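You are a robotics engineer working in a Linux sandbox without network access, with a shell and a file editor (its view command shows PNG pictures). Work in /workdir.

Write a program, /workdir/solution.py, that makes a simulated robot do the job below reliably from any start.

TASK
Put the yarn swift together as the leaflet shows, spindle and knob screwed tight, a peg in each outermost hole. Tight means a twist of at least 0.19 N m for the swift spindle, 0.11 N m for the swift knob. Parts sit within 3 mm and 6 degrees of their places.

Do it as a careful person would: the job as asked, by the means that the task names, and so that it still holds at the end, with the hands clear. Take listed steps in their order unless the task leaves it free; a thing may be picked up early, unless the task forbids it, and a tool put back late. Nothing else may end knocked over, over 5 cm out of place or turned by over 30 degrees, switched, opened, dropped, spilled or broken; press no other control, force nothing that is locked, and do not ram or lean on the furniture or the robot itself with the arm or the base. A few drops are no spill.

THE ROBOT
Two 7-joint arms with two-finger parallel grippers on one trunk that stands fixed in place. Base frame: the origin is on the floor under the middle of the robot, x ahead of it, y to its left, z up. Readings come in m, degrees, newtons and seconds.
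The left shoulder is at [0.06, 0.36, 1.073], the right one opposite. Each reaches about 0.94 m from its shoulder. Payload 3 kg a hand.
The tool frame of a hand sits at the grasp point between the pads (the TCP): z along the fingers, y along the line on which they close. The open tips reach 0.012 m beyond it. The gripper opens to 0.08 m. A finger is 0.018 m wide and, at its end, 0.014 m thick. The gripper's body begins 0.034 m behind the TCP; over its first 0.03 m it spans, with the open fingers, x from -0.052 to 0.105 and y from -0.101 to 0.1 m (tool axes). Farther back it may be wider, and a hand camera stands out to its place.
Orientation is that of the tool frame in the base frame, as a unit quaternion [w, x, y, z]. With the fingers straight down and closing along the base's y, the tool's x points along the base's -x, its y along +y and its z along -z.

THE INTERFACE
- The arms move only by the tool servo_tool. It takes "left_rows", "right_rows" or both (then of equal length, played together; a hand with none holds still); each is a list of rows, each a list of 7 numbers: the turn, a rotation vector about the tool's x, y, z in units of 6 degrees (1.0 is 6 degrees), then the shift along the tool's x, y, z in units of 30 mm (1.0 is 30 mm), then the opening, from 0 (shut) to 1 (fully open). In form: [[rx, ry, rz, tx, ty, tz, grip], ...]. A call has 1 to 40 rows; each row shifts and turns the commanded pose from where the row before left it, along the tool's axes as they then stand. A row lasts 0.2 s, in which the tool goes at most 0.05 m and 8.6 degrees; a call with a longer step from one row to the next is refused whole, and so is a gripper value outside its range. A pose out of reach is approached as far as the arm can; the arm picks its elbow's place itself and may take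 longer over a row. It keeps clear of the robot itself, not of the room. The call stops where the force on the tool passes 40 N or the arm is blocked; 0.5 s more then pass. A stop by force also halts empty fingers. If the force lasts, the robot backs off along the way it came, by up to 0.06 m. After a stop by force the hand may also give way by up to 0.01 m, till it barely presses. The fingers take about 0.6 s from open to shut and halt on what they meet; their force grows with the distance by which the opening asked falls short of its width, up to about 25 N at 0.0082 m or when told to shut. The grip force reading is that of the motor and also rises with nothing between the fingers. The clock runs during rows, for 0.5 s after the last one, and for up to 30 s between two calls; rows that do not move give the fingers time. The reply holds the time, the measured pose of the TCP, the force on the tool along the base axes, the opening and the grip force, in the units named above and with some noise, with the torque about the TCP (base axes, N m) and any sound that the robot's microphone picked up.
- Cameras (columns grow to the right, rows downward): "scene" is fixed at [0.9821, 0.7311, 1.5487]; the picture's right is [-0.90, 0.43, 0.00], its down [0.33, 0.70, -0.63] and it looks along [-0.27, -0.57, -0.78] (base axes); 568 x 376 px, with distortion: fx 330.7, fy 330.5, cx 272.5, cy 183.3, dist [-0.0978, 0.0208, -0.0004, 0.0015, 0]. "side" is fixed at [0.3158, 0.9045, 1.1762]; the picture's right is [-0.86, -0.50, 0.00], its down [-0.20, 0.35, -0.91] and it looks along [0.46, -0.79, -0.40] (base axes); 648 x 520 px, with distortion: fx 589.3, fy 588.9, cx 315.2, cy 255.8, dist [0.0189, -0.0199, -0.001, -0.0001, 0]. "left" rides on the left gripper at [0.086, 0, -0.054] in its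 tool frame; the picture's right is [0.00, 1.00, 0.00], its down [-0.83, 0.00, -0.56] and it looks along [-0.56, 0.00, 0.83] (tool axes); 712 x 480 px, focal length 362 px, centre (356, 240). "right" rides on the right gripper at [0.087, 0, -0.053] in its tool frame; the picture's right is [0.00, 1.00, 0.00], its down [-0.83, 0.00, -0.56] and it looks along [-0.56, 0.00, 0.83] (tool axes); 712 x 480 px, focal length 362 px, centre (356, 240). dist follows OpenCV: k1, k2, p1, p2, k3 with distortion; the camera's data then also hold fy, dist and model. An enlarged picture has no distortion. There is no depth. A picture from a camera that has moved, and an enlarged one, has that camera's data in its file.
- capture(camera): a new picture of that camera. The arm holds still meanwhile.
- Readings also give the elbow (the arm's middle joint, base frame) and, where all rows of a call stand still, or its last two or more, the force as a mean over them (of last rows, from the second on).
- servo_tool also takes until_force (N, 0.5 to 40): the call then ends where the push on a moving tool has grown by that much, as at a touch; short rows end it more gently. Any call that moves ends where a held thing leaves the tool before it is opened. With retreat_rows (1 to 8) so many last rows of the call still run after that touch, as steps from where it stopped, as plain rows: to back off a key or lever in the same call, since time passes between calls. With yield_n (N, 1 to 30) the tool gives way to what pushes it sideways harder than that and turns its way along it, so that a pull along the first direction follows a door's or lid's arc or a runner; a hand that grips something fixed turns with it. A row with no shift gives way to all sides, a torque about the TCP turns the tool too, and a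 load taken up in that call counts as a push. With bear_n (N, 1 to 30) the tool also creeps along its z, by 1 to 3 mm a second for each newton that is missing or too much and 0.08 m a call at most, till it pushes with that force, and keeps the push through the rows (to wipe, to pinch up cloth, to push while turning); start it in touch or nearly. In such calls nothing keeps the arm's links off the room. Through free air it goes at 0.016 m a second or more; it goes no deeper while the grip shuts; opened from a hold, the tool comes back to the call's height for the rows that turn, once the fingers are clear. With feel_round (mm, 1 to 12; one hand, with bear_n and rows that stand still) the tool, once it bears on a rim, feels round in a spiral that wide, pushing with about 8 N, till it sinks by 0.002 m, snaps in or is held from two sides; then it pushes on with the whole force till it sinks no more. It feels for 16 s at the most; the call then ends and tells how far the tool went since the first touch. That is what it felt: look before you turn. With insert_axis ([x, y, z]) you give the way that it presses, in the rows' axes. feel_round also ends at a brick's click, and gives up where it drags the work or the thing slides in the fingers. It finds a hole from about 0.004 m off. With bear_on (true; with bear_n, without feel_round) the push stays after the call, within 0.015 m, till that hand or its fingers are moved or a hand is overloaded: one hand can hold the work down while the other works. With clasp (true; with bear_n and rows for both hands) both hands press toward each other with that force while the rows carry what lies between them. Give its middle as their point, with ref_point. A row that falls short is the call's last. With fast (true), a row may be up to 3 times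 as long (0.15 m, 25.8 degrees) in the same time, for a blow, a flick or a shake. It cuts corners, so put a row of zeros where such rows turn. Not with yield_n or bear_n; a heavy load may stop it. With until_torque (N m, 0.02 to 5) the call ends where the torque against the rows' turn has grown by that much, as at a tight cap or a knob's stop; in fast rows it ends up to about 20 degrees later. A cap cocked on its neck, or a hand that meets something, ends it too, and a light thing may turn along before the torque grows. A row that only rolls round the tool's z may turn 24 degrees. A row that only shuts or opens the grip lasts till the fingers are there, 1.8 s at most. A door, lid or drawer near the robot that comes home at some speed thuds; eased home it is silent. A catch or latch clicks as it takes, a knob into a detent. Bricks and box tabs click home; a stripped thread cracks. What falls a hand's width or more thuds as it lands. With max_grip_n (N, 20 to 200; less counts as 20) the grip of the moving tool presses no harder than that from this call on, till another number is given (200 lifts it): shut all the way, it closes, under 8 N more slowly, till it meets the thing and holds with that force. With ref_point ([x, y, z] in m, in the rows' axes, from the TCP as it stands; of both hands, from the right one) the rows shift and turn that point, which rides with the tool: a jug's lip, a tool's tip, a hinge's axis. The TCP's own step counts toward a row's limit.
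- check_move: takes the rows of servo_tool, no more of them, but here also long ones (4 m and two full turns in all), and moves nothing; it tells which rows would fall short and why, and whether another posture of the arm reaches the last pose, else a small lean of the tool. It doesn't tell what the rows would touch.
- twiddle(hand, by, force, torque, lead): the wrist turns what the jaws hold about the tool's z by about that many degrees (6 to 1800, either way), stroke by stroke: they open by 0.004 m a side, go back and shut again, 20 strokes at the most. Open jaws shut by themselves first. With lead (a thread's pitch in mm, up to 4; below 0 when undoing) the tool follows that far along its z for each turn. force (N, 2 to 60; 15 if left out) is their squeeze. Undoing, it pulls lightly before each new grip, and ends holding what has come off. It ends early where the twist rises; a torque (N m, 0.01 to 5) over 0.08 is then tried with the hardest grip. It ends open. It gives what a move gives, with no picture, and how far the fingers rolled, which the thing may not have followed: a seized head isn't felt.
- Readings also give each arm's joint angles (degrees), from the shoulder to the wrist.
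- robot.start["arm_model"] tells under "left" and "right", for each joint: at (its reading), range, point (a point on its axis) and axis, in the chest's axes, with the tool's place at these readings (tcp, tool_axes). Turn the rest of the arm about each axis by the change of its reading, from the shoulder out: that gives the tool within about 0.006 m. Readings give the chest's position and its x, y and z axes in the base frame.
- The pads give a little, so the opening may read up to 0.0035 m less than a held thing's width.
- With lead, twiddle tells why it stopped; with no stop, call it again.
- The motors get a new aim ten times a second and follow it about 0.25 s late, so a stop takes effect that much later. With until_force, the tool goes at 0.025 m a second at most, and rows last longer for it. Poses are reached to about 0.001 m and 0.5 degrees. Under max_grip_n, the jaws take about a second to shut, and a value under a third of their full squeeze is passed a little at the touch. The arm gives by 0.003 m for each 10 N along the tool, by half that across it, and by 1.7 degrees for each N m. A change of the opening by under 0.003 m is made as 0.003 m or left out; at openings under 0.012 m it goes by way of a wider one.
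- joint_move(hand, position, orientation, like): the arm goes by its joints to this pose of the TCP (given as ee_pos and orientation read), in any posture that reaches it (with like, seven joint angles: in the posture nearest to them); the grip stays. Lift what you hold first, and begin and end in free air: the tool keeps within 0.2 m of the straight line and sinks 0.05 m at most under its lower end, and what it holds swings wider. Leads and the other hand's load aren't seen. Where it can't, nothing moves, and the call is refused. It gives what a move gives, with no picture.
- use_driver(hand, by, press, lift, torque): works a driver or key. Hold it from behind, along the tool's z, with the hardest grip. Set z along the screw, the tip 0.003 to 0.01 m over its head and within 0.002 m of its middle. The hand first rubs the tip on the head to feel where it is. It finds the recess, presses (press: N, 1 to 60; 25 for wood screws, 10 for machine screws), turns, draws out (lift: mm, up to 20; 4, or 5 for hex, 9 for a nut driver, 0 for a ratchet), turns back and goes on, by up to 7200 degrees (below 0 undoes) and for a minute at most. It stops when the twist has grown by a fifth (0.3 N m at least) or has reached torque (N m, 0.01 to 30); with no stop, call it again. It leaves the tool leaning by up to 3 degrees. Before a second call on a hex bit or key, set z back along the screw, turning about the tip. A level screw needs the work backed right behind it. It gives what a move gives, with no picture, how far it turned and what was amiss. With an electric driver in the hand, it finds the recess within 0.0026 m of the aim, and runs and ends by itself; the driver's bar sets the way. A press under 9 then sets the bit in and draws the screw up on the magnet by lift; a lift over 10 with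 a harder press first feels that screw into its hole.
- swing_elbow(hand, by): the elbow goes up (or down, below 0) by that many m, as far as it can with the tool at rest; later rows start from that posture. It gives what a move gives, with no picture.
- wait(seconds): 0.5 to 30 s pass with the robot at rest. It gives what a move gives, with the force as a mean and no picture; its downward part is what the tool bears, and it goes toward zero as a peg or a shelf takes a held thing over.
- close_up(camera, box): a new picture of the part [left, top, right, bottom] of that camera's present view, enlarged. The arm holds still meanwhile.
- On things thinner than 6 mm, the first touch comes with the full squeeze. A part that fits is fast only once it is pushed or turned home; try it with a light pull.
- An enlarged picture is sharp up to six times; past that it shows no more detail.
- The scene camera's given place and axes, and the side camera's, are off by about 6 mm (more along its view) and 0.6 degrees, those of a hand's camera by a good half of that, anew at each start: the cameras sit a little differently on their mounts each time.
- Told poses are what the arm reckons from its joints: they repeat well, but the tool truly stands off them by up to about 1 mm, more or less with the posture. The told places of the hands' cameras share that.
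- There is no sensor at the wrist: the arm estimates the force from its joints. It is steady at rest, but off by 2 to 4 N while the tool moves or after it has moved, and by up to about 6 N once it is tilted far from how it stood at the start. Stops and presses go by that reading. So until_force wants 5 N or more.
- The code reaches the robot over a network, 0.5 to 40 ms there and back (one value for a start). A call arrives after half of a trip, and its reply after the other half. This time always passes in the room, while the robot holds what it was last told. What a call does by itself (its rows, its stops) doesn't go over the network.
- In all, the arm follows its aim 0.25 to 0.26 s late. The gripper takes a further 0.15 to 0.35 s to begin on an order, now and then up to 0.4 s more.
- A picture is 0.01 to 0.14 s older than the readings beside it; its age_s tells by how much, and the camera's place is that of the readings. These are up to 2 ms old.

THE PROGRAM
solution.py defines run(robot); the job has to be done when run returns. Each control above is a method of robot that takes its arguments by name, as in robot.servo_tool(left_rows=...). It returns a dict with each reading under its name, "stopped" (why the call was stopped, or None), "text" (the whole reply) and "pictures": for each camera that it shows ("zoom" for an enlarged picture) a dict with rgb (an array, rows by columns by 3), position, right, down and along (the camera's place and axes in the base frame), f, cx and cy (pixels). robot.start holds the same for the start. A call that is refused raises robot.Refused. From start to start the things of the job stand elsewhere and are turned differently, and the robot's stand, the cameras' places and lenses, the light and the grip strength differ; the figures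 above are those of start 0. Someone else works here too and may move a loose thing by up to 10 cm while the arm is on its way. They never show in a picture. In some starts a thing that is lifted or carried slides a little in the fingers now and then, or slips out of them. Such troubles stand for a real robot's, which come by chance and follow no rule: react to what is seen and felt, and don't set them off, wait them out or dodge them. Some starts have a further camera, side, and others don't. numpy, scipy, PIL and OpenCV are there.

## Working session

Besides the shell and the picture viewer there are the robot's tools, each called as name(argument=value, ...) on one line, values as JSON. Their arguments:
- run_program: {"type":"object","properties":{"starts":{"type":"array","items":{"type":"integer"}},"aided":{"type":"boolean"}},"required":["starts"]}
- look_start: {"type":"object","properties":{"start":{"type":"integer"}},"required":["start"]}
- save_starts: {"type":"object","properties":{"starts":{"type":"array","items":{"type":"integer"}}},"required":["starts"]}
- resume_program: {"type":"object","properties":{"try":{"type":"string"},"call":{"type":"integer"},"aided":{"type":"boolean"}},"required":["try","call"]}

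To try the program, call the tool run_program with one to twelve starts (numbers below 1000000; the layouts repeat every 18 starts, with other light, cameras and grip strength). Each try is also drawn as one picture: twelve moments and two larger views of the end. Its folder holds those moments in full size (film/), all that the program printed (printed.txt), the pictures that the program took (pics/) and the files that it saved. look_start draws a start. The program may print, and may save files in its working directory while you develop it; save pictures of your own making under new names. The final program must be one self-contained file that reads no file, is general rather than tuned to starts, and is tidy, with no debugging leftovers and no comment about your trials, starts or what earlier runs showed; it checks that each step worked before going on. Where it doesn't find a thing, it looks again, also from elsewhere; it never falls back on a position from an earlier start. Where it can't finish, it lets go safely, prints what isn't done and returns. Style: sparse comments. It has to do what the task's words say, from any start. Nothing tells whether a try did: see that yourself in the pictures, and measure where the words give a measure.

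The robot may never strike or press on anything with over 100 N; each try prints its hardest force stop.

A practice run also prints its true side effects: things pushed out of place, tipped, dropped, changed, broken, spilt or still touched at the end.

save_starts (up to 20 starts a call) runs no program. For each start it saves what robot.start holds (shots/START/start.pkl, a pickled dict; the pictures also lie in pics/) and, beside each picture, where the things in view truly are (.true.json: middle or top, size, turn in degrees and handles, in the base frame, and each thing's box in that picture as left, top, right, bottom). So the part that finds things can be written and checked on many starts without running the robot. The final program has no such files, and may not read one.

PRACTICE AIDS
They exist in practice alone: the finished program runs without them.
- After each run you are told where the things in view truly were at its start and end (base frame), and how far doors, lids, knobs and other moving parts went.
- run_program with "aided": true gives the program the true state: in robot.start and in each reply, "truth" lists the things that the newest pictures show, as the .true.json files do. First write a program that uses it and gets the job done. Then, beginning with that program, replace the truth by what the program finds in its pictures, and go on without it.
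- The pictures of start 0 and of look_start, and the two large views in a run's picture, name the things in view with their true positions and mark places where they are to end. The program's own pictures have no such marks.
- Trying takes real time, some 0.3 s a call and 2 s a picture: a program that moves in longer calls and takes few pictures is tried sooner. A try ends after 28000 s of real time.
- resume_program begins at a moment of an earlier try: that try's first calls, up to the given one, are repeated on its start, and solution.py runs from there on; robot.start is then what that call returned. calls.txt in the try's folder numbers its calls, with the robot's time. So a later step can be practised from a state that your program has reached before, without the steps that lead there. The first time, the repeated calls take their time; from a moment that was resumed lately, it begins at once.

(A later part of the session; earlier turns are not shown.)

```bash
cd /workdir; sed -n 1,620p solution.py
```

```text
"""Assembles the table yarn swift: look, plan a grasp, place, check, and try again where needed."""
import itertools
from collections import Counter, namedtuple
from contextlib import contextmanager, suppress

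import cv2
import numpy as np
from scipy.spatial.transform import Rotation

MM = 0.001
X, Y, Z = np.eye(3)
SIGNS = np.array(list(itertools.product((-1, 1), repeat=3)))
TABLE, TOP = 0.72, 0.729  # heights of the table and of the board on it


class Trouble(Exception):
    """A step went wrong in a way that a new attempt may put right."""


# ---------------------------------------------------------------- poses

def pose(R=np.eye(3), p=(0, 0, 0)):
    T = np.eye(4)
    T[:3, :3], T[:3, 3] = R, p
    return T


def shift(x=0.0, y=0.0, z=0.0):
    return pose(p=(x, y, z))


def turn(axis, degrees):
    return pose(Rotation.from_rotvec(unit(axis) * np.radians(degrees)).as_matrix())


def twist(xi):
    return pose(Rotation.from_rotvec(xi[3:]).as_matrix(), xi[:3])


def about(point, T):
    return shift(*point) @ T @ shift(*-np.asarray(point))


def unit(v):
    v = np.asarray(v, float)
    return v / (np.linalg.norm(v, axis=-1, keepdims=True) + 1e-12)


def carry(T, points):
    return points @ T[:3, :3].T + T[:3, 3]


def heading(T):
    return np.degrees(np.arctan2(T[1, 0], T[0, 0]))


def lean(T):
    return np.degrees(np.arccos(np.clip(T[2, 2], -1, 1)))


def wrap(degrees, period=360):
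    return (degrees + period / 2) % period - period / 2


def swing(a, b):
    """The shortest rotation that takes direction a to direction b."""
    axis = np.cross(a, b)
    angle = np.degrees(np.arctan2(np.linalg.norm(axis), a @ b))
    return turn(axis if np.linalg.norm(axis) > 1e-9 else Y, angle)


def flat(x, y, z, degrees=0.0):
    return shift(x, y, z) @ turn(Z, degrees)


inv, norm = np.linalg.inv, np.linalg.norm
DOWN = turn(Y, 180)


# ---------------------------------------------------------------- shapes (given in mm)

def span(x0, x1, y0, y1, z0, z1):
    """A box as (pose of its middle, half sizes)."""
    lo, hi = np.array([x0, y0, z0]) * MM, np.array([x1, y1, z1]) * MM
    return shift(*(lo + hi) / 2), np.abs(hi - lo) / 2


def line(a, b):
    a, b = np.array(a) * MM, np.array(b) * MM
    n = max(2, int(norm(b - a) / MM))
    t = (np.arange(n)[:, None] + 0.5) / n
    return a + t * (b - a), np.tile((b - a) / n, (n, 1))


def circle(x, z, r, y=0):
    n = max(40, int(6.3 * r))
    a = np.arange(n) * 2 * np.pi / n
    c, s = np.cos(a), np.sin(a)
    return (np.column_stack([x + r * c, y + r * s, z + 0 * a]) * MM,
            np.column_stack([-s, c, 0 * a]) * (2 * np.pi * r * MM / n))


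def prism(outline, y0, y1):
    """The edges of an x-z outline drawn out along y."""
    edges = []
    for (xa, za), (xb, zb) in zip(outline, outline[1:] + outline[:1]):
        edges += [line((xa, y, za), (xb, y, zb)) for y in (y0, y1)]
        edges.append(line((xa, y0, za), (xa, y1, za)))
    return edges


class Shape:
    """Boxes and a turned profile, with the edges that a camera can see of them.

    The profile runs upward as (radius, height, sides); sunk lowers what hides, so that bevels stay in view."""

    def __init__(self, boxes=(), edges=(), profile=(), creases=True, sunk=0, rounding=0):
        self.profile, self.creases = np.array(profile, float).reshape(-1, 3) * [MM, MM, 1], creases
        self.sunk, self.rounding = sunk * MM, rounding * MM
        self.boxes, self.bulk = list(boxes), list(boxes)
        self.points, self.steps = (np.vstack([e[i] for e in edges] + [np.zeros((0, 3))]) for i in (0, 1))
        for (r0, z0, _), (r1, z1, _) in zip(profile, profile[1:]):
            r = max(r0, r1)
            if z1 - z0 > 2.5 and r > 11:
                T, half = span(-r, r, -0.42 * r, 0.42 * r, z0, z1)
                self.bulk += [(turn(Z, a) @ T, half) for a in (0, 45, 90, 135)]
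            elif z1 - z0 > 2.5:
                self.bulk.append(span(-r, r, -r, r, z0, z1))
        self.corners = np.vstack([carry(T, SIGNS * half) for T, half in self.bulk])
        if len(profile):
            a = np.arange(0, 2 * np.pi, np.pi / 6)
            rims = [np.column_stack([r * np.cos(a), r * np.sin(a), z + 0 * a]) for r, z, _ in self.profile]
            self.corners = np.vstack(rims)

    def edges(self, eye):
        if len(self.profile) == 0:
            side = np.sign(self.points) * (np.abs(self.points) > self.corners.max(0) - 1e-6)
            side *= np.abs(side).sum(1, keepdims=True) == 2
            limb = unit(np.cross(self.steps, eye - self.points))
            facing = (limb * side).sum(1, keepdims=True)
            outward = np.where(np.abs(facing) > 1, limb * np.sign(facing), unit(side))
            return self.points + self.rounding * (outward - side), self.steps
        r, z, sides = self.profile.T[..., None]
        a = np.arange(48) * np.pi / 24
        r = r * np.cos(np.pi / sides) / np.cos((a + np.pi / sides) % (2 * np.pi / sides) - np.pi / sides)
        mesh = np.stack([r * np.cos(a), r * np.sin(a), z + 0 * a], -1)
        ahead = np.roll(mesh, -1, 1)
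        normals = np.cross(ahead[:-1] - mesh[1:], ahead[1:] - mesh[:-1])
        facing = (normals * (eye - mesh[:-1])).sum(-1) > 0
        rim = facing[:-1] | facing[1:] if self.creases else facing[:-1] ^ facing[1:]
        limb = (facing ^ np.roll(facing, 1, 1)) & (np.diff(z, axis=0) > 0)
        start, end = np.vstack([mesh[1:-1][rim], mesh[:-1][limb]]), np.vstack([ahead[1:-1][rim], mesh[1:][limb]])
        count = np.ceil(norm(end - start, axis=1) / (0.6 * MM)).astype(int)
        steps = np.repeat((end - start) / count[:, None], count, 0)
        place = np.arange(count.sum()) - np.repeat(np.cumsum(count) - count, count) + 0.5
        points = np.repeat(start, count, 0) + steps * place[:, None]
        return np.vstack([self.points, points]), np.vstack([self.steps, steps])

    def hides(self, points, eye, skin):
        """Which of the points (in the shape's axes) it hides from the eye, when grown by skin."""
        ray = eye - points
        ray = np.where(np.abs(ray) < 1e-9, 1e-9, ray)
        hidden = np.zeros(len(points), bool)
        for T, half in self.boxes:
            half = half + skin - 0.3 * self.rounding
            lo, hi = T[:3, 3] - half, T[:3, 3] + half - self.sunk * Z
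            a, b = (lo - points) / ray, (hi - points) / ray
            hidden |= np.maximum(np.minimum(a, b).max(1), 0) < np.minimum(np.maximum(a, b).min(1), 1)
        square, cross = (ray[:, :2] ** 2).sum(1), (ray[:, :2] * points[:, :2]).sum(1)
        for (r0, z0, sides), (r1, z1, _) in zip(self.profile, self.profile[1:]):
            if z1 - z0 > 2 * MM:
                r = min(r0, r1) * np.cos(np.pi / sides) + skin
                room = cross ** 2 - square * ((points[:, :2] ** 2).sum(1) - r ** 2)
                root = np.sqrt(np.maximum(room, 0))
                a, b = (z0 - skin - points[:, 2]) / ray[:, 2], (z1 + skin - points[:, 2]) / ray[:, 2]
                enter = np.maximum(np.maximum((-cross - root) / square, np.minimum(a, b)), 0)
                hidden |= (room > 0) & (enter < np.minimum(np.minimum((root - cross) / square, np.maximum(a, b)), 1))
        return hidden


def bar(length, width, height, up, circles, sunk=0):
    """A bar with a halving notch in its middle, opening up (1) or down (-1)."""
    l, w, h, n, floor = length / 2, width / 2, up * height / 2, width / 2 + 0.4, -0.4 * up
    outline = [(-l, -h), (l, -h), (l, h), (n + 1.1, h), (n, floor), (-n, floor), (-n - 1.1, h), (-l, h)]
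    boxes = [span(-l, l, -w, w, -h, floor), span(-l, -n - 1, -w, w, -h, h), span(n + 1, l, -w, w, -h, h)]
    return Shape(boxes, prism(outline, -w, w) + [circle(*c) for c in circles], sunk=sunk, rounding=0.9)


def slab(length, width, z0, z1, circles=()):
    l, w = length / 2, width / 2
    edges = prism([(-l, z0), (l, z0), (l, z1), (-l, z1)], -w, w) + [circle(*c) for c in circles]
    return Shape([span(-l, l, -w, w, z0, z1)], edges)


def turned(*points, faceted=(), **options):
    """A turned shape from (radius, height) pairs; those radii that are in faceted have twelve sides."""
    points = [(0, points[0][1]), *points, (0, points[-1][1])]
    return Shape(profile=[(r, z, 12 if r in faceted else 48) for r, z in points], **options)


PEG_HOLES = [(s * x, z, r) for s in (-1, 1) for x in (90, 125, 160) for z, r in ((9, 6.3), (8, 5.3))]
SOCKETS = (-120, -60, 0, 60, 120)
PAD_EDGES = (((8, 42, 10.15), (8, 52, 10.15)), ((8.8, 41, -5.5), (8.8, 48, -5.5)), ((-8.8, 41, -5.5), (-8.8, 46, -5.5)),
             ((-8.8, 40, -5), (-8.8, 40, 0)), ((8.8, 49.25, -5), (8.8, 49.25, 7)), ((8.8, 54.2, -5), (8.8, 54.2, 7)))
SHAPES = {
    'base': bar(260, 40, 22, 1, [(0, -0.4, 5.9), (0, -0.4, 3.1)]),
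    'foot': bar(260, 40, 22, -1, [(0, 11, 4.1)]),
    'lower arm': bar(360, 32, 18, 1, PEG_HOLES + [(0, -0.4, 4.6)], 0.8),
    'upper arm': bar(360, 32, 18, -1, PEG_HOLES + [(0, 9, 4.6)], 0.8),
    'spindle': turned((2, -38.4), (3, -37.3), (3, -21.9), (13, -20.9), (13, -8.9), (3.95, -7.9), (3.95, 30.2),
                      (3, 31.3), (3, 36.75), (2, 38.3), faceted=(13,)),
    'ring': turned((18, -10), (18, 10), edges=[circle(0, z, 4.5) for z in (-10, 10)]),
    'knob': turned((10, -11), (15, -7), (15, 6), (10, 11), faceted=(10, 15)),
    'peg': turned((4, -45), (5, -44), (5, -31.7), (7, -31.7), (7, 29.1), (9.92, 35.2), (9.92, 40.2), (6.2, 45),
                  creases=False),
    'board': slab(390, 740, -9, 0),
    'rack': slab(300, 40, 0, 12, [(x, 12, 5.5) for x in SOCKETS]),
    'pads': Shape([span(0, 0, 0, 0, 99, 99)], [line(*np.multiply(e, (1, s, 1))) for s in (-1, 1) for e in PAD_EDGES]),
}


def along_bar(length, y, z):
    return np.array([(s * x, k * y, z) for s in (-1, 1) for k in (-1, 1) for x in range(30, length // 2, 10)]) * MM


COLOURS = {  # each kind's colour, and points that show it
    'base': ('walnut', along_bar(260, 10, 8)), 'foot': ('walnut', along_bar(260, 10, 8)),
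    'lower arm': ('beech', along_bar(360, 10, 8)), 'upper arm': ('beech', along_bar(360, 10, 8)),
    'ring': ('walnut', circle(0, 5, 11)[0][::4]), 'knob': ('red', circle(0, 4, 7)[0][::4]),
    'spindle': ('brass', circle(0, -14.9, 9)[0][::4]), 'peg': ('teal', line((0, 0, -28), (0, 0, 42))[0][::4]),
}
BARS = ('base', 'foot', 'lower arm', 'upper arm')
TWINS = {'base': 'foot', 'foot': 'base', 'lower arm': 'upper arm', 'upper arm': 'lower arm'}
COLLAR, PIN = -14.9 * MM * Z, -39 * MM * Z  # on the spindle and on a peg


class Part:
    def __init__(self, kind, T=None):
        self.kind, self.shape, self.T = kind, SHAPES[kind], T
        self.lay = T  # where it last lay

    @property
    def p(self):
        return self.T[:3, 3]


def put(parts, poses):
    for part, T in zip(parts, poses):
        part.T = T


def fingers(opening):
    w, boxes = opening / MM / 2, []
    for s in (-1, 1):
        boxes += [span(-9, 9, s * w, s * (w + 14), -6, 12), span(-10, 10, s * w, s * (w + 20), -18, -6),
                  span(-10.5, 10.5, s * w, s * (w + 27), -34, -18)]
    return boxes


CAMERA = np.array([0.086, 0, -0.054])
PALM = [span(-19, 19, -102, 102, -46, -32), span(-22, 22, -103, 103, -66, -46), span(-28, 28, -103, 103, -105, -66),
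        span(-54, -28, -20, 20, -90, -48), (shift(0.093, 0, -0.064) @ turn(Y, -34), np.full(3, 0.013)),
        (shift(0.058, 0, -0.082) @ turn(Y, -25), np.array([0.032, 0.007, 0.006])), span(-48, 48, -48, 48, -250, -100)]
SIGHT = [(shift(0.047, 0, -0.06) @ turn(Y, -38), np.array([0.008, 0.012, 0.05]))]  # from a hovering camera to the grasp


def placed(boxes, T):
    return [(T @ B, half) for B, half in boxes]


def bulk(parts):
    return [box for part in parts if part.T is not None for box in placed(part.shape.bulk, part.T)]


# ---------------------------------------------------------------- fitting shapes to pictures

def camera_pose(picture):
    R = Rotation.from_matrix(np.column_stack([picture[k] for k in ('right', 'down', 'along')]))
    return pose(R.as_matrix(), picture['position'])


class View:
    def __init__(self, picture, arm):
        self.arm, self.opening = arm, arm.opening
        self.rgb = cv2.GaussianBlur(np.asarray(picture['rgb'], np.float32), (0, 0), 0.6)
        self.told = camera_pose(picture)
        self.tool = self.told @ inv(arm.mount)
        self.f, self.centre = picture['f'], np.array([picture['cx'], picture['cy']]) - 0.5
        self.size = np.array(self.rgb.shape[1::-1])
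        self.fix, self.maps, self.tints = np.eye(4), None, None

    @property
    def T(self):
        return self.fix @ self.told @ self.arm.lens

    def project(self, points):
        q = carry(inv(self.T), points)
        return self.centre + self.f * q[..., :2] / np.maximum(q[..., 2:], 1e-3), q[..., 2]

    def slopes(self, points):
        """How the pixels of these points go with their places: n x 2 x 3."""
        q = carry(inv(self.T), points)
        R = self.T[:3, :3].T
        return (R[:2] - q[:, :2, None] / q[:, 2:, None] * R[2]) * (self.f / q[:, 2:, None])

    def ground(self, pixels, z):
        ray = np.column_stack([(np.atleast_2d(pixels) - self.centre) / self.f, np.ones(len(np.atleast_2d(pixels)))])
        ray = ray @ self.T[:3, :3].T
        return self.T[:3, 3] + ray * ((z - self.T[2, 3]) / np.minimum(ray[:, 2:], -1e-3))

    def sample(self, image, pixels):
        pixels = pixels.astype(np.float32)
        if not pixels.size:
            return np.zeros(pixels.shape[:-1] + image.shape[2:], np.float32)
        return cv2.remap(image, pixels[..., 0], pixels[..., 1], cv2.INTER_LINEAR, borderMode=cv2.BORDER_REPLICATE)

    def open_to(self, points, parts, own=()):
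        """Which points are in the picture and behind neither the hand nor any of the parts."""
        pixels, depth = self.project(points)
        seen = (depth > 0.02) & ((pixels > 3) & (pixels < self.size - 4)).all(1)
        covers = [(Shape(fingers(self.opening + MM)), self.fix @ self.tool, MM)] * all(p.kind != 'pads' for p in own)
        covers += [(p.shape, p.T, -0.2 * MM) for p in {*parts, *own} if p.T is not None]
        for shape, T, skin in covers:
            back, at = inv(T), np.flatnonzero(seen)
            seen[at] = ~shape.hides(carry(back, points[at]), carry(back, self.T[:3, 3]), skin)
        return seen

    def edges(self, group, others):
        """Points about 3 px apart on the group's visible edges, and the edges' normals in the picture."""
        found = [p.shape.edges(carry(inv(p.T), self.T[:3, 3])) for p in group]
        points = np.vstack([carry(p.T, e[0]) for p, e in zip(group, found)])
        steps = np.vstack([e[1] @ p.T[:3, :3].T for p, e in zip(group, found)])
        along = self.project(points + steps)[0] - self.project(points)[0]
        keep = np.diff(np.cumsum(np.minimum(norm(along, axis=1) / 3, 1)) // 1, prepend=0) > 0
        keep[keep] = self.open_to(points[keep], others, group)
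        return points[keep], unit(along[keep])[:, ::-1] * [1, -1]

    def free_of(self, parts):
        """A mask of the pixels that neither the fingers nor the parts cover."""
        mask = np.ones(self.size[::-1], np.uint8)
        for T, half in placed(fingers(self.opening), self.fix @ self.tool) + bulk(parts):
            pixels, depth = self.project(carry(T, SIGNS * (half + 2 * MM)))
            if depth.min() > 0.01:
                cv2.fillConvexPoly(mask, cv2.convexHull(pixels.astype(np.int32)), 0)
        return mask

    def tint(self, name):
        """Which pixels have this colour, judged against the colour of the board."""
        if self.tints is None:
            log = np.log((cv2.GaussianBlur(self.rgb, (0, 0), 0.8) + 6) / (self.arm.white + 6))
            light, warm, yellow = log.mean(2), log[..., 0] - log[..., 1], log[..., 1] - log[..., 2]
            red, brass = (warm - 0.6 * yellow > 0.42) & (warm > 0.33), (yellow - warm > 0.42) & (warm > -0.1)
            walnut = ((warm - 0.75 * yellow > 0.075) & (light < -0.17) | (light < -1) & (warm > 0)) & ~red & ~brass
            beech = (warm + 0.12 * light > 0.045) & (light > -0.8) & ~walnut & ~red & ~brass
            self.tints = {'red': red, 'brass': brass, 'walnut': walnut, 'beech': beech, 'teal': warm < -0.5}
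        return self.tints[name].astype(np.float32)

    def edge_maps(self):
        """How much each pixel looks like a sharp edge, for eight directions."""
        if self.maps is None:
            gx, gy = (cv2.Sobel(self.rgb, cv2.CV_32F, *d, scale=1 / 8) for d in ((1, 0), (0, 1)))
            light = cv2.GaussianBlur(self.rgb.mean(2), (0, 0), 3) + 25
            self.maps = []
            for a in np.arange(8) * np.pi / 8:
                g = contrast(gx * np.float32(np.cos(a)) + gy * np.float32(np.sin(a))) / light
                g = g * g / (g * g + 0.035 ** 2)
                self.maps.append(cv2.GaussianBlur(g, (0, 0), 0.8) - cv2.GaussianBlur(g, (0, 0), 5) * 0.7)
            self.maps = np.array(self.maps)
        return self.maps

    def offsets(self, points, normals, reach):
        """For each point, how far along its normal the picture's edge lies, and how clear that is."""
        s = np.arange(-reach - 2, reach + 2.01, 0.5)
        line_ = self.project(points)[0][:, None] + s[:, None] * normals[:, None]
        side = (normals[:, ::-1] * [1, -1])[:, None]
        colour = sum(self.sample(self.rgb, line_ + k * side) for k in (-1.2, 0, 1.2)) / 3
        g = contrast(colour[:, 4:] - colour[:, :-4]) / 2
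        s, rows = s[2:-2], np.arange(len(points))
        g /= colour.mean((1, 2))[:, None] + 25
        peak = (g[:, 1:-1] >= g[:, :-2]) & (g[:, 1:-1] > g[:, 2:])
        clear = g[:, 1:-1] / (g[:, 1:-1] + 0.04)
        i = np.argmax(peak * clear * np.exp(-(s[1:-1] / reach) ** 2), axis=1)
        a, b, c = g[rows, i], g[rows, i + 1], g[rows, i + 2]
        offset = s[i + 1] + 0.25 * np.clip((a - c) / np.minimum(a - 2 * b + c, -1e-9), -2, 2)
        return offset, peak[rows, i] * b ** 2 / (b ** 2 + 0.025 ** 2)


def contrast(change):
    """Size of a change of colour; a change of hue counts for more than one of brightness."""
    grey = change.mean(-1)
    return np.sqrt(grey ** 2 + 3 * ((change - grey[..., None]) ** 2).mean(-1))


class Body:
    """Parts that move as one in a fit, free by sigma (mm and degrees) along and about a frame's axes."""

    def __init__(self, parts, sigma, frame=None):
        self.parts = parts
        self.frame = shift(*parts[0].p) if frame is None else frame
        self.sigma = np.r_[np.array(sigma[:3]) * MM, np.radians(sigma[3:])] + 1e-7
        self.first, self.xi = [p.T for p in parts], np.zeros(6)

    def move(self, step):
        self.xi = self.xi + step
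        for part, T in zip(self.parts, self.first):
            part.T = self.frame @ twist(self.xi) @ inv(self.frame) @ T

    def levers(self, points):
        return levers(self.frame @ shift(*self.xi[:3]), points)


def levers(frame, points):
    """How points go with a small shift and turn in the frame's axes: n x 3 x 6."""
    axes = frame[:3, :3].T
    turns = np.cross(axes[None], (points - frame[:3, 3])[:, None])
    return np.concatenate([np.broadcast_to(axes, turns.shape), turns], 1).transpose(0, 2, 1)


def search(body, views, others, reach):
    """Tries shifts and turns up to reach (mm and degrees) and keeps the one that fits the edges best."""
    reach = np.r_[np.array(reach[:3]) * MM, np.radians(reach[3:])]
    sets = []
    for view in views:
        points, normals = view.edges(body.parts, others)
        pick = slice(None, None, 1 + len(points) // 350)
        points, normals = points[pick], normals[pick]
        if len(points):
            bins = np.round(np.arctan2(normals[:, 1], normals[:, 0]) * 8 / np.pi).astype(int) % 8
            sets.append((view, view.project(points)[0], view.slopes(points) @ body.levers(points), bins))
    if not sets:
        return 0.0
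    rate = np.sqrt(np.mean(np.vstack([(s[2] ** 2).sum(1) for s in sets]), axis=0))
    pitch = 1.6
    while np.prod(2 * np.ceil(reach * rate / pitch) + 1) > 30000:
        pitch *= 1.1
    grid = [np.linspace(-r, r, 2 * int(np.ceil(r * k / pitch)) + 1) for r, k in zip(reach, rate)]
    trials = np.stack(np.meshgrid(*grid, indexing='ij'), -1).reshape(-1, 6).astype(np.float32)
    score = np.zeros(len(trials))
    for view, pixels, slope, bins in sets:
        maps, pixels, slope = view.edge_maps(), (pixels + 0.5).astype(np.float32), slope.astype(np.float32)
        for i in range(0, len(trials), 3000):
            u, v = (np.clip(trials[i:i + 3000] @ slope[:, k].T + pixels[:, k], 0, view.size[k] - 1).astype(np.int32)
                    for k in (0, 1))
            score[i:i + 3000] += maps[bins, v, u].sum(1)
    score *= 1 - 0.04 * ((trials / (reach + 1e-9)) ** 2).sum(1)
    body.move(trials[np.argmax(score)])
    return score.max() / (10 + sum(len(s[1]) for s in sets))


def fit(body, views, others, reaches=(4, 3, 2)):
    """Settles the body on the edges in the views. Returns its edge points and how well each found an edge."""
    prior = body.sigma ** -2.0
    for reach in reaches:
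        found = []
        for view in views:
            points, normals = view.edges(body.parts, others)
            if len(points):
                slope = (normals[:, None] @ view.slopes(points) @ body.levers(points))[:, 0]
                found.append((points, slope, *view.offsets(points, normals, reach)))
        if not found:
            return np.zeros((0, 3)), np.zeros(0)
        points, J, gaps, clear = (np.concatenate(column) for column in zip(*found))
        step = np.zeros(6)
        for scale in np.geomspace(reach, reach / 3.5, 6):
            weight = clear / (1 + ((gaps - J @ step) / scale) ** 2) ** 2 / 4
            step = np.linalg.solve((J.T * weight) @ J + np.diag(prior), J.T @ (weight * gaps) - prior * body.xi)
        body.move(step)
    return points, clear * (np.abs(gaps - J @ step) < 1.3)


def refine(body, views, others):
    """Fits the body to the whole picture and then to its enlargements as well."""
    found = fit(body, views[:1], others)
    return fit(body, views, others, (6, 4, 3)) if len(views) > 1 else found


def best_fit(parts, views, others, sigma, *reaches):
    """Fits the parts where they are, and again after a search within each reach, which must do clearly better."""
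    origin, best = [part.T for part in parts], (-1.0,)
    for k, reach in enumerate([None, *reaches]):
        if k < 2 or best[0] < 0.8:
            put(parts, origin)
            if reach:
                search(Body(parts, (9,) * 6), views[:1], others, reach)
            hits = refine(Body(parts, sigma), views, others)[1]
            if share(hits, 40) > best[0] + 0.04:
                best = share(hits, 40), [part.T for part in parts], hits
                origin = best[1] if reach else origin
    put(parts, best[1])
    return best[2]


def share(hits, fewest=12):
    return hits.sum() / max(len(hits), fewest)


def agreement(part, points, hits):
    """How well a part's edges were found. A bar must match crosswise too, or it could lie anywhere along its line."""
    if part.kind not in BARS:
        return share(hits)
    crosswise = np.abs(carry(inv(part.T), points)[:, 1]) < part.shape.corners[:, 1].max() - 2 * MM
    return min(share(hits, 40), share(hits[crosswise]) + 0.2)


def colour_share(part, views, others):
    name, core = COLOURS[part.kind]
    points, hits = carry(part.T, core), [np.zeros(0)]
    for view in views:
        seen = points[view.open_to(points, [p for p in others if p is not part])]
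        if len(seen):
            hits.append(view.sample(view.tint(name), view.project(seen)[0][None])[0])
    return share(np.concatenate(hits), 2)


# ---------------------------------------------------------------- finding things

def top_map(views, image_of, middle, z, half, cell):
    """The mean of the views' images as seen from above on the plane z (rows go along y)."""
    ticks = np.arange(-half, half, cell)
    points = np.stack(np.broadcast_arrays(middle[0] + ticks, middle[1] + ticks[:, None], z), -1)
    total = weight = 0
    for view in views:
        image, mask = image_of(view)
        pixels, depth = view.project(points)
        valid = view.sample(mask, pixels) * (depth > 0) * ((pixels > 0) & (pixels < view.size - 1)).all(-1)
        total, weight = total + valid * view.sample(image, pixels), weight + valid
    return (total / np.maximum(weight, 1)).astype(np.float32)


def rectangles(image, middle, cell, size, rim, headings, count):
    """The places and headings where a rectangle stands out most from its rim."""
    n, inner = len(image), [2 * int(s / cell / 2) + 1 for s in size]
    outer, peaks = [k + 2 * round(rim / cell) for k in inner], []
    for angle in headings:
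        M = cv2.getRotationMatrix2D((n / 2, n / 2), float(angle), 1)
        turned_ = cv2.warpAffine(image, M, (n, n))
        inside, whole = (cv2.boxFilter(turned_, -1, tuple(k), normalize=False, borderType=cv2.BORDER_CONSTANT)
                         for k in (inner, outer))
        score = inside / np.prod(inner) - 0.7 * (whole - inside) / (np.prod(outer) - np.prod(inner))
        for _ in range(count):
            _, best, _, (u, v) = cv2.minMaxLoc(score)
            peaks.append((best, middle[:2] + (cv2.invertAffineTransform(M) @ [u, v, 1] - n / 2) * cell, angle))
            cv2.rectangle(score, (u - inner[0] // 2, v - inner[1] // 2), (u + inner[0] // 2, v + inner[1] // 2), -9, -1)
    kept = []
    for best, p, angle in sorted(peaks, key=lambda peak: -peak[0]):
        beside = [np.abs(carry(inv(flat(*q, 0, a)), np.r_[p, 0]))[:2] > np.array(size) * 0.7 for _, q, a in kept]
        if all(d.any() or abs(wrap(angle - k[2], 180)) > 30 for d, k in zip(beside, kept)) and len(kept) < count:
            kept.append((best, p, angle))
    return kept


def find_board(views):
    def warmth(view):
        log = np.log(view.rgb + 6)
        bright = view.rgb[..., 1] > 0.6 * np.percentile(view.rgb[..., 1], 85)
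        warm = log[..., 0] - log[..., 1]
        return np.clip(warm - np.percentile(warm[bright], 75) + 0.15, -0.12, 0.12) * bright, view.free_of([])
    middle = np.array([0.75, 0.1])
    image = top_map(views, warmth, middle, TOP, 0.7, 4 * MM)
    _, p, angle = rectangles(image, middle, 4 * MM, (0.39, 0.74), 0.02, np.arange(-20, 20.1, 1), 1)[0]
    return flat(*p, TOP, angle)


def anchor(view, parts, others):
    """Corrects the view's camera so that the parts, taken as one, fit its picture."""
    body = Body(parts, (8, 8, 8, 0.5, 0.5, 1), shift(*view.ground(view.centre, TOP)[0]))
    search(body, [view], others, (14, 14, 12, 0, 0, 0))
    score = share(fit(body, [view], others, (8, 6, 4, 3, 2))[1])
    view.fix = body.frame @ inv(twist(body.xi)) @ inv(body.frame) @ view.fix
    body.move(-body.xi)
    return score


def calibrate(view):
    """Finds how the camera sits on its mount from the open finger pads, and returns how well they fit."""
    pads = Part('pads', view.tool)
    body = Body([pads], (5, 5, 5, 0.3, 0.3, 0.3), view.tool)
    search(body, [view], [], (11, 11, 13, 0, 0, 0))
    score = share(fit(body, [view], [], (4, 3, 2, 2))[1])
    if score > 0.7:
        view.arm.lens = inv(view.told) @ view.tool @ inv(pads.T) @ view.T
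    return score


def pivot(part):
    """A frame at the part's thick place: upright, with x along it if it lies."""
    axis = part.T[:3, 0 if part.kind in BARS else 2]
    return flat(*carry(part.T, COLLAR * (part.kind == 'spindle')), np.degrees(np.arctan2(axis[1], axis[0])))


def rest_height(kind, R):
    return TOP - (SHAPES[kind].corners @ R[2, :3]).min()


def stands(T):
    """Whether this is the pose of a peg or the spindle on end."""
    return int(lean(T) < 20 and T[2, 3] > TOP + 0.034)


def on_edge(kind, T):
    return kind in BARS and lean(T) > 60


def locate(part, views, others, reach=6):
    """Refits a loose part within reach (mm) of where it is thought to be, and returns how well it fits."""
    facets = 15 * (part.kind in ('knob', 'spindle'))
    if part.kind in BARS:
        search(Body([part], (9,) * 6, pivot(part)), views, others, (reach, reach, 0, 0, 0, reach / 2))
        level = lean(part.T) < 1 and part.p[2] < TOP + 0.014
        sigma = (3, 3, 0.7, 0.1, 0.1, 2) if level else (3, 3, 1.5, 2, 1, 2)
        return agreement(part, *fit(Body([part], sigma, pivot(part)), views, others))
    lying = 45 < lean(part.T) < 135
    search(Body([part], (9,) * 6, pivot(part)), views, others, (reach, reach, 0, 0, reach * lying, 1.5 * reach * lying))
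    if facets:
        search(Body([part], (9,) * 6, part.T), views, others, (0, 0, 0, 0, 0, facets))
    elif part.kind == 'peg' and not lying:  # it has play in its hole
        search(Body([part], (9,) * 6, part.T @ shift(*PIN)), views, others, (0, 0, 0, 11, 11, 0))
    steady = 2 if part.kind == 'peg' else 8
    sigma = (3, 3, 2, 9, 9, 9) if lying else (3, 3, 2, steady, steady, facets)
    score = share(fit(Body([part], sigma, pivot(part)), views, others)[1])
```

```bash
cd /workdir; for r in runs/044_*; do echo "== $r"; grep -v '^\s*$' $r/printed.txt | grep -iv '^\[' | tail -12 | cut -c1-200; done | head -150
```

```text
== runs/044_start102
Trying again: the peg does not go into the rack.
Trying again: the spindle slipped out of the fingers.
Trying again: the ring is not where it was.
calls 735 pics 166 sim 1190.6 real 2470 cpu 170
== runs/044_start103
calls 739 pics 173 sim 1059.5 real 2293 cpu 136
== runs/044_start87
Trying again: the spindle slipped out of the fingers.
Trying again: the upper arm slipped out of the fingers.
calls 698 pics 163 sim 1077.0 real 2378 cpu 128
== runs/044_start88
calls 600 pics 145 sim 939.3 real 2064 cpu 109
== runs/044_start89
calls 667 pics 163 sim 991.6 real 2210 cpu 119
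== runs/044_start90
Trying again: the swift is not where it was.
calls 735 pics 171 sim 1097.4 real 2448 cpu 138
== runs/044_start91
calls 764 pics 171 sim 1129.3 real 2425 cpu 135
== runs/044_start92
Trying again: the fingers did not close on the part.
calls 723 pics 168 sim 1138.3 real 2422 cpu 141
== runs/044_start93
calls 637 pics 151 sim 953.0 real 2045 cpu 115
== runs/044_start94
calls 676 pics 167 sim 1025.1 real 2326 cpu 123
== runs/044_start95
Trying again: the ring is not where it was.
calls 654 pics 156 sim 998.0 real 2131 cpu 122
== runs/044_start97
calls 616 pics 147 sim 952.0 real 2114 cpu 115
```

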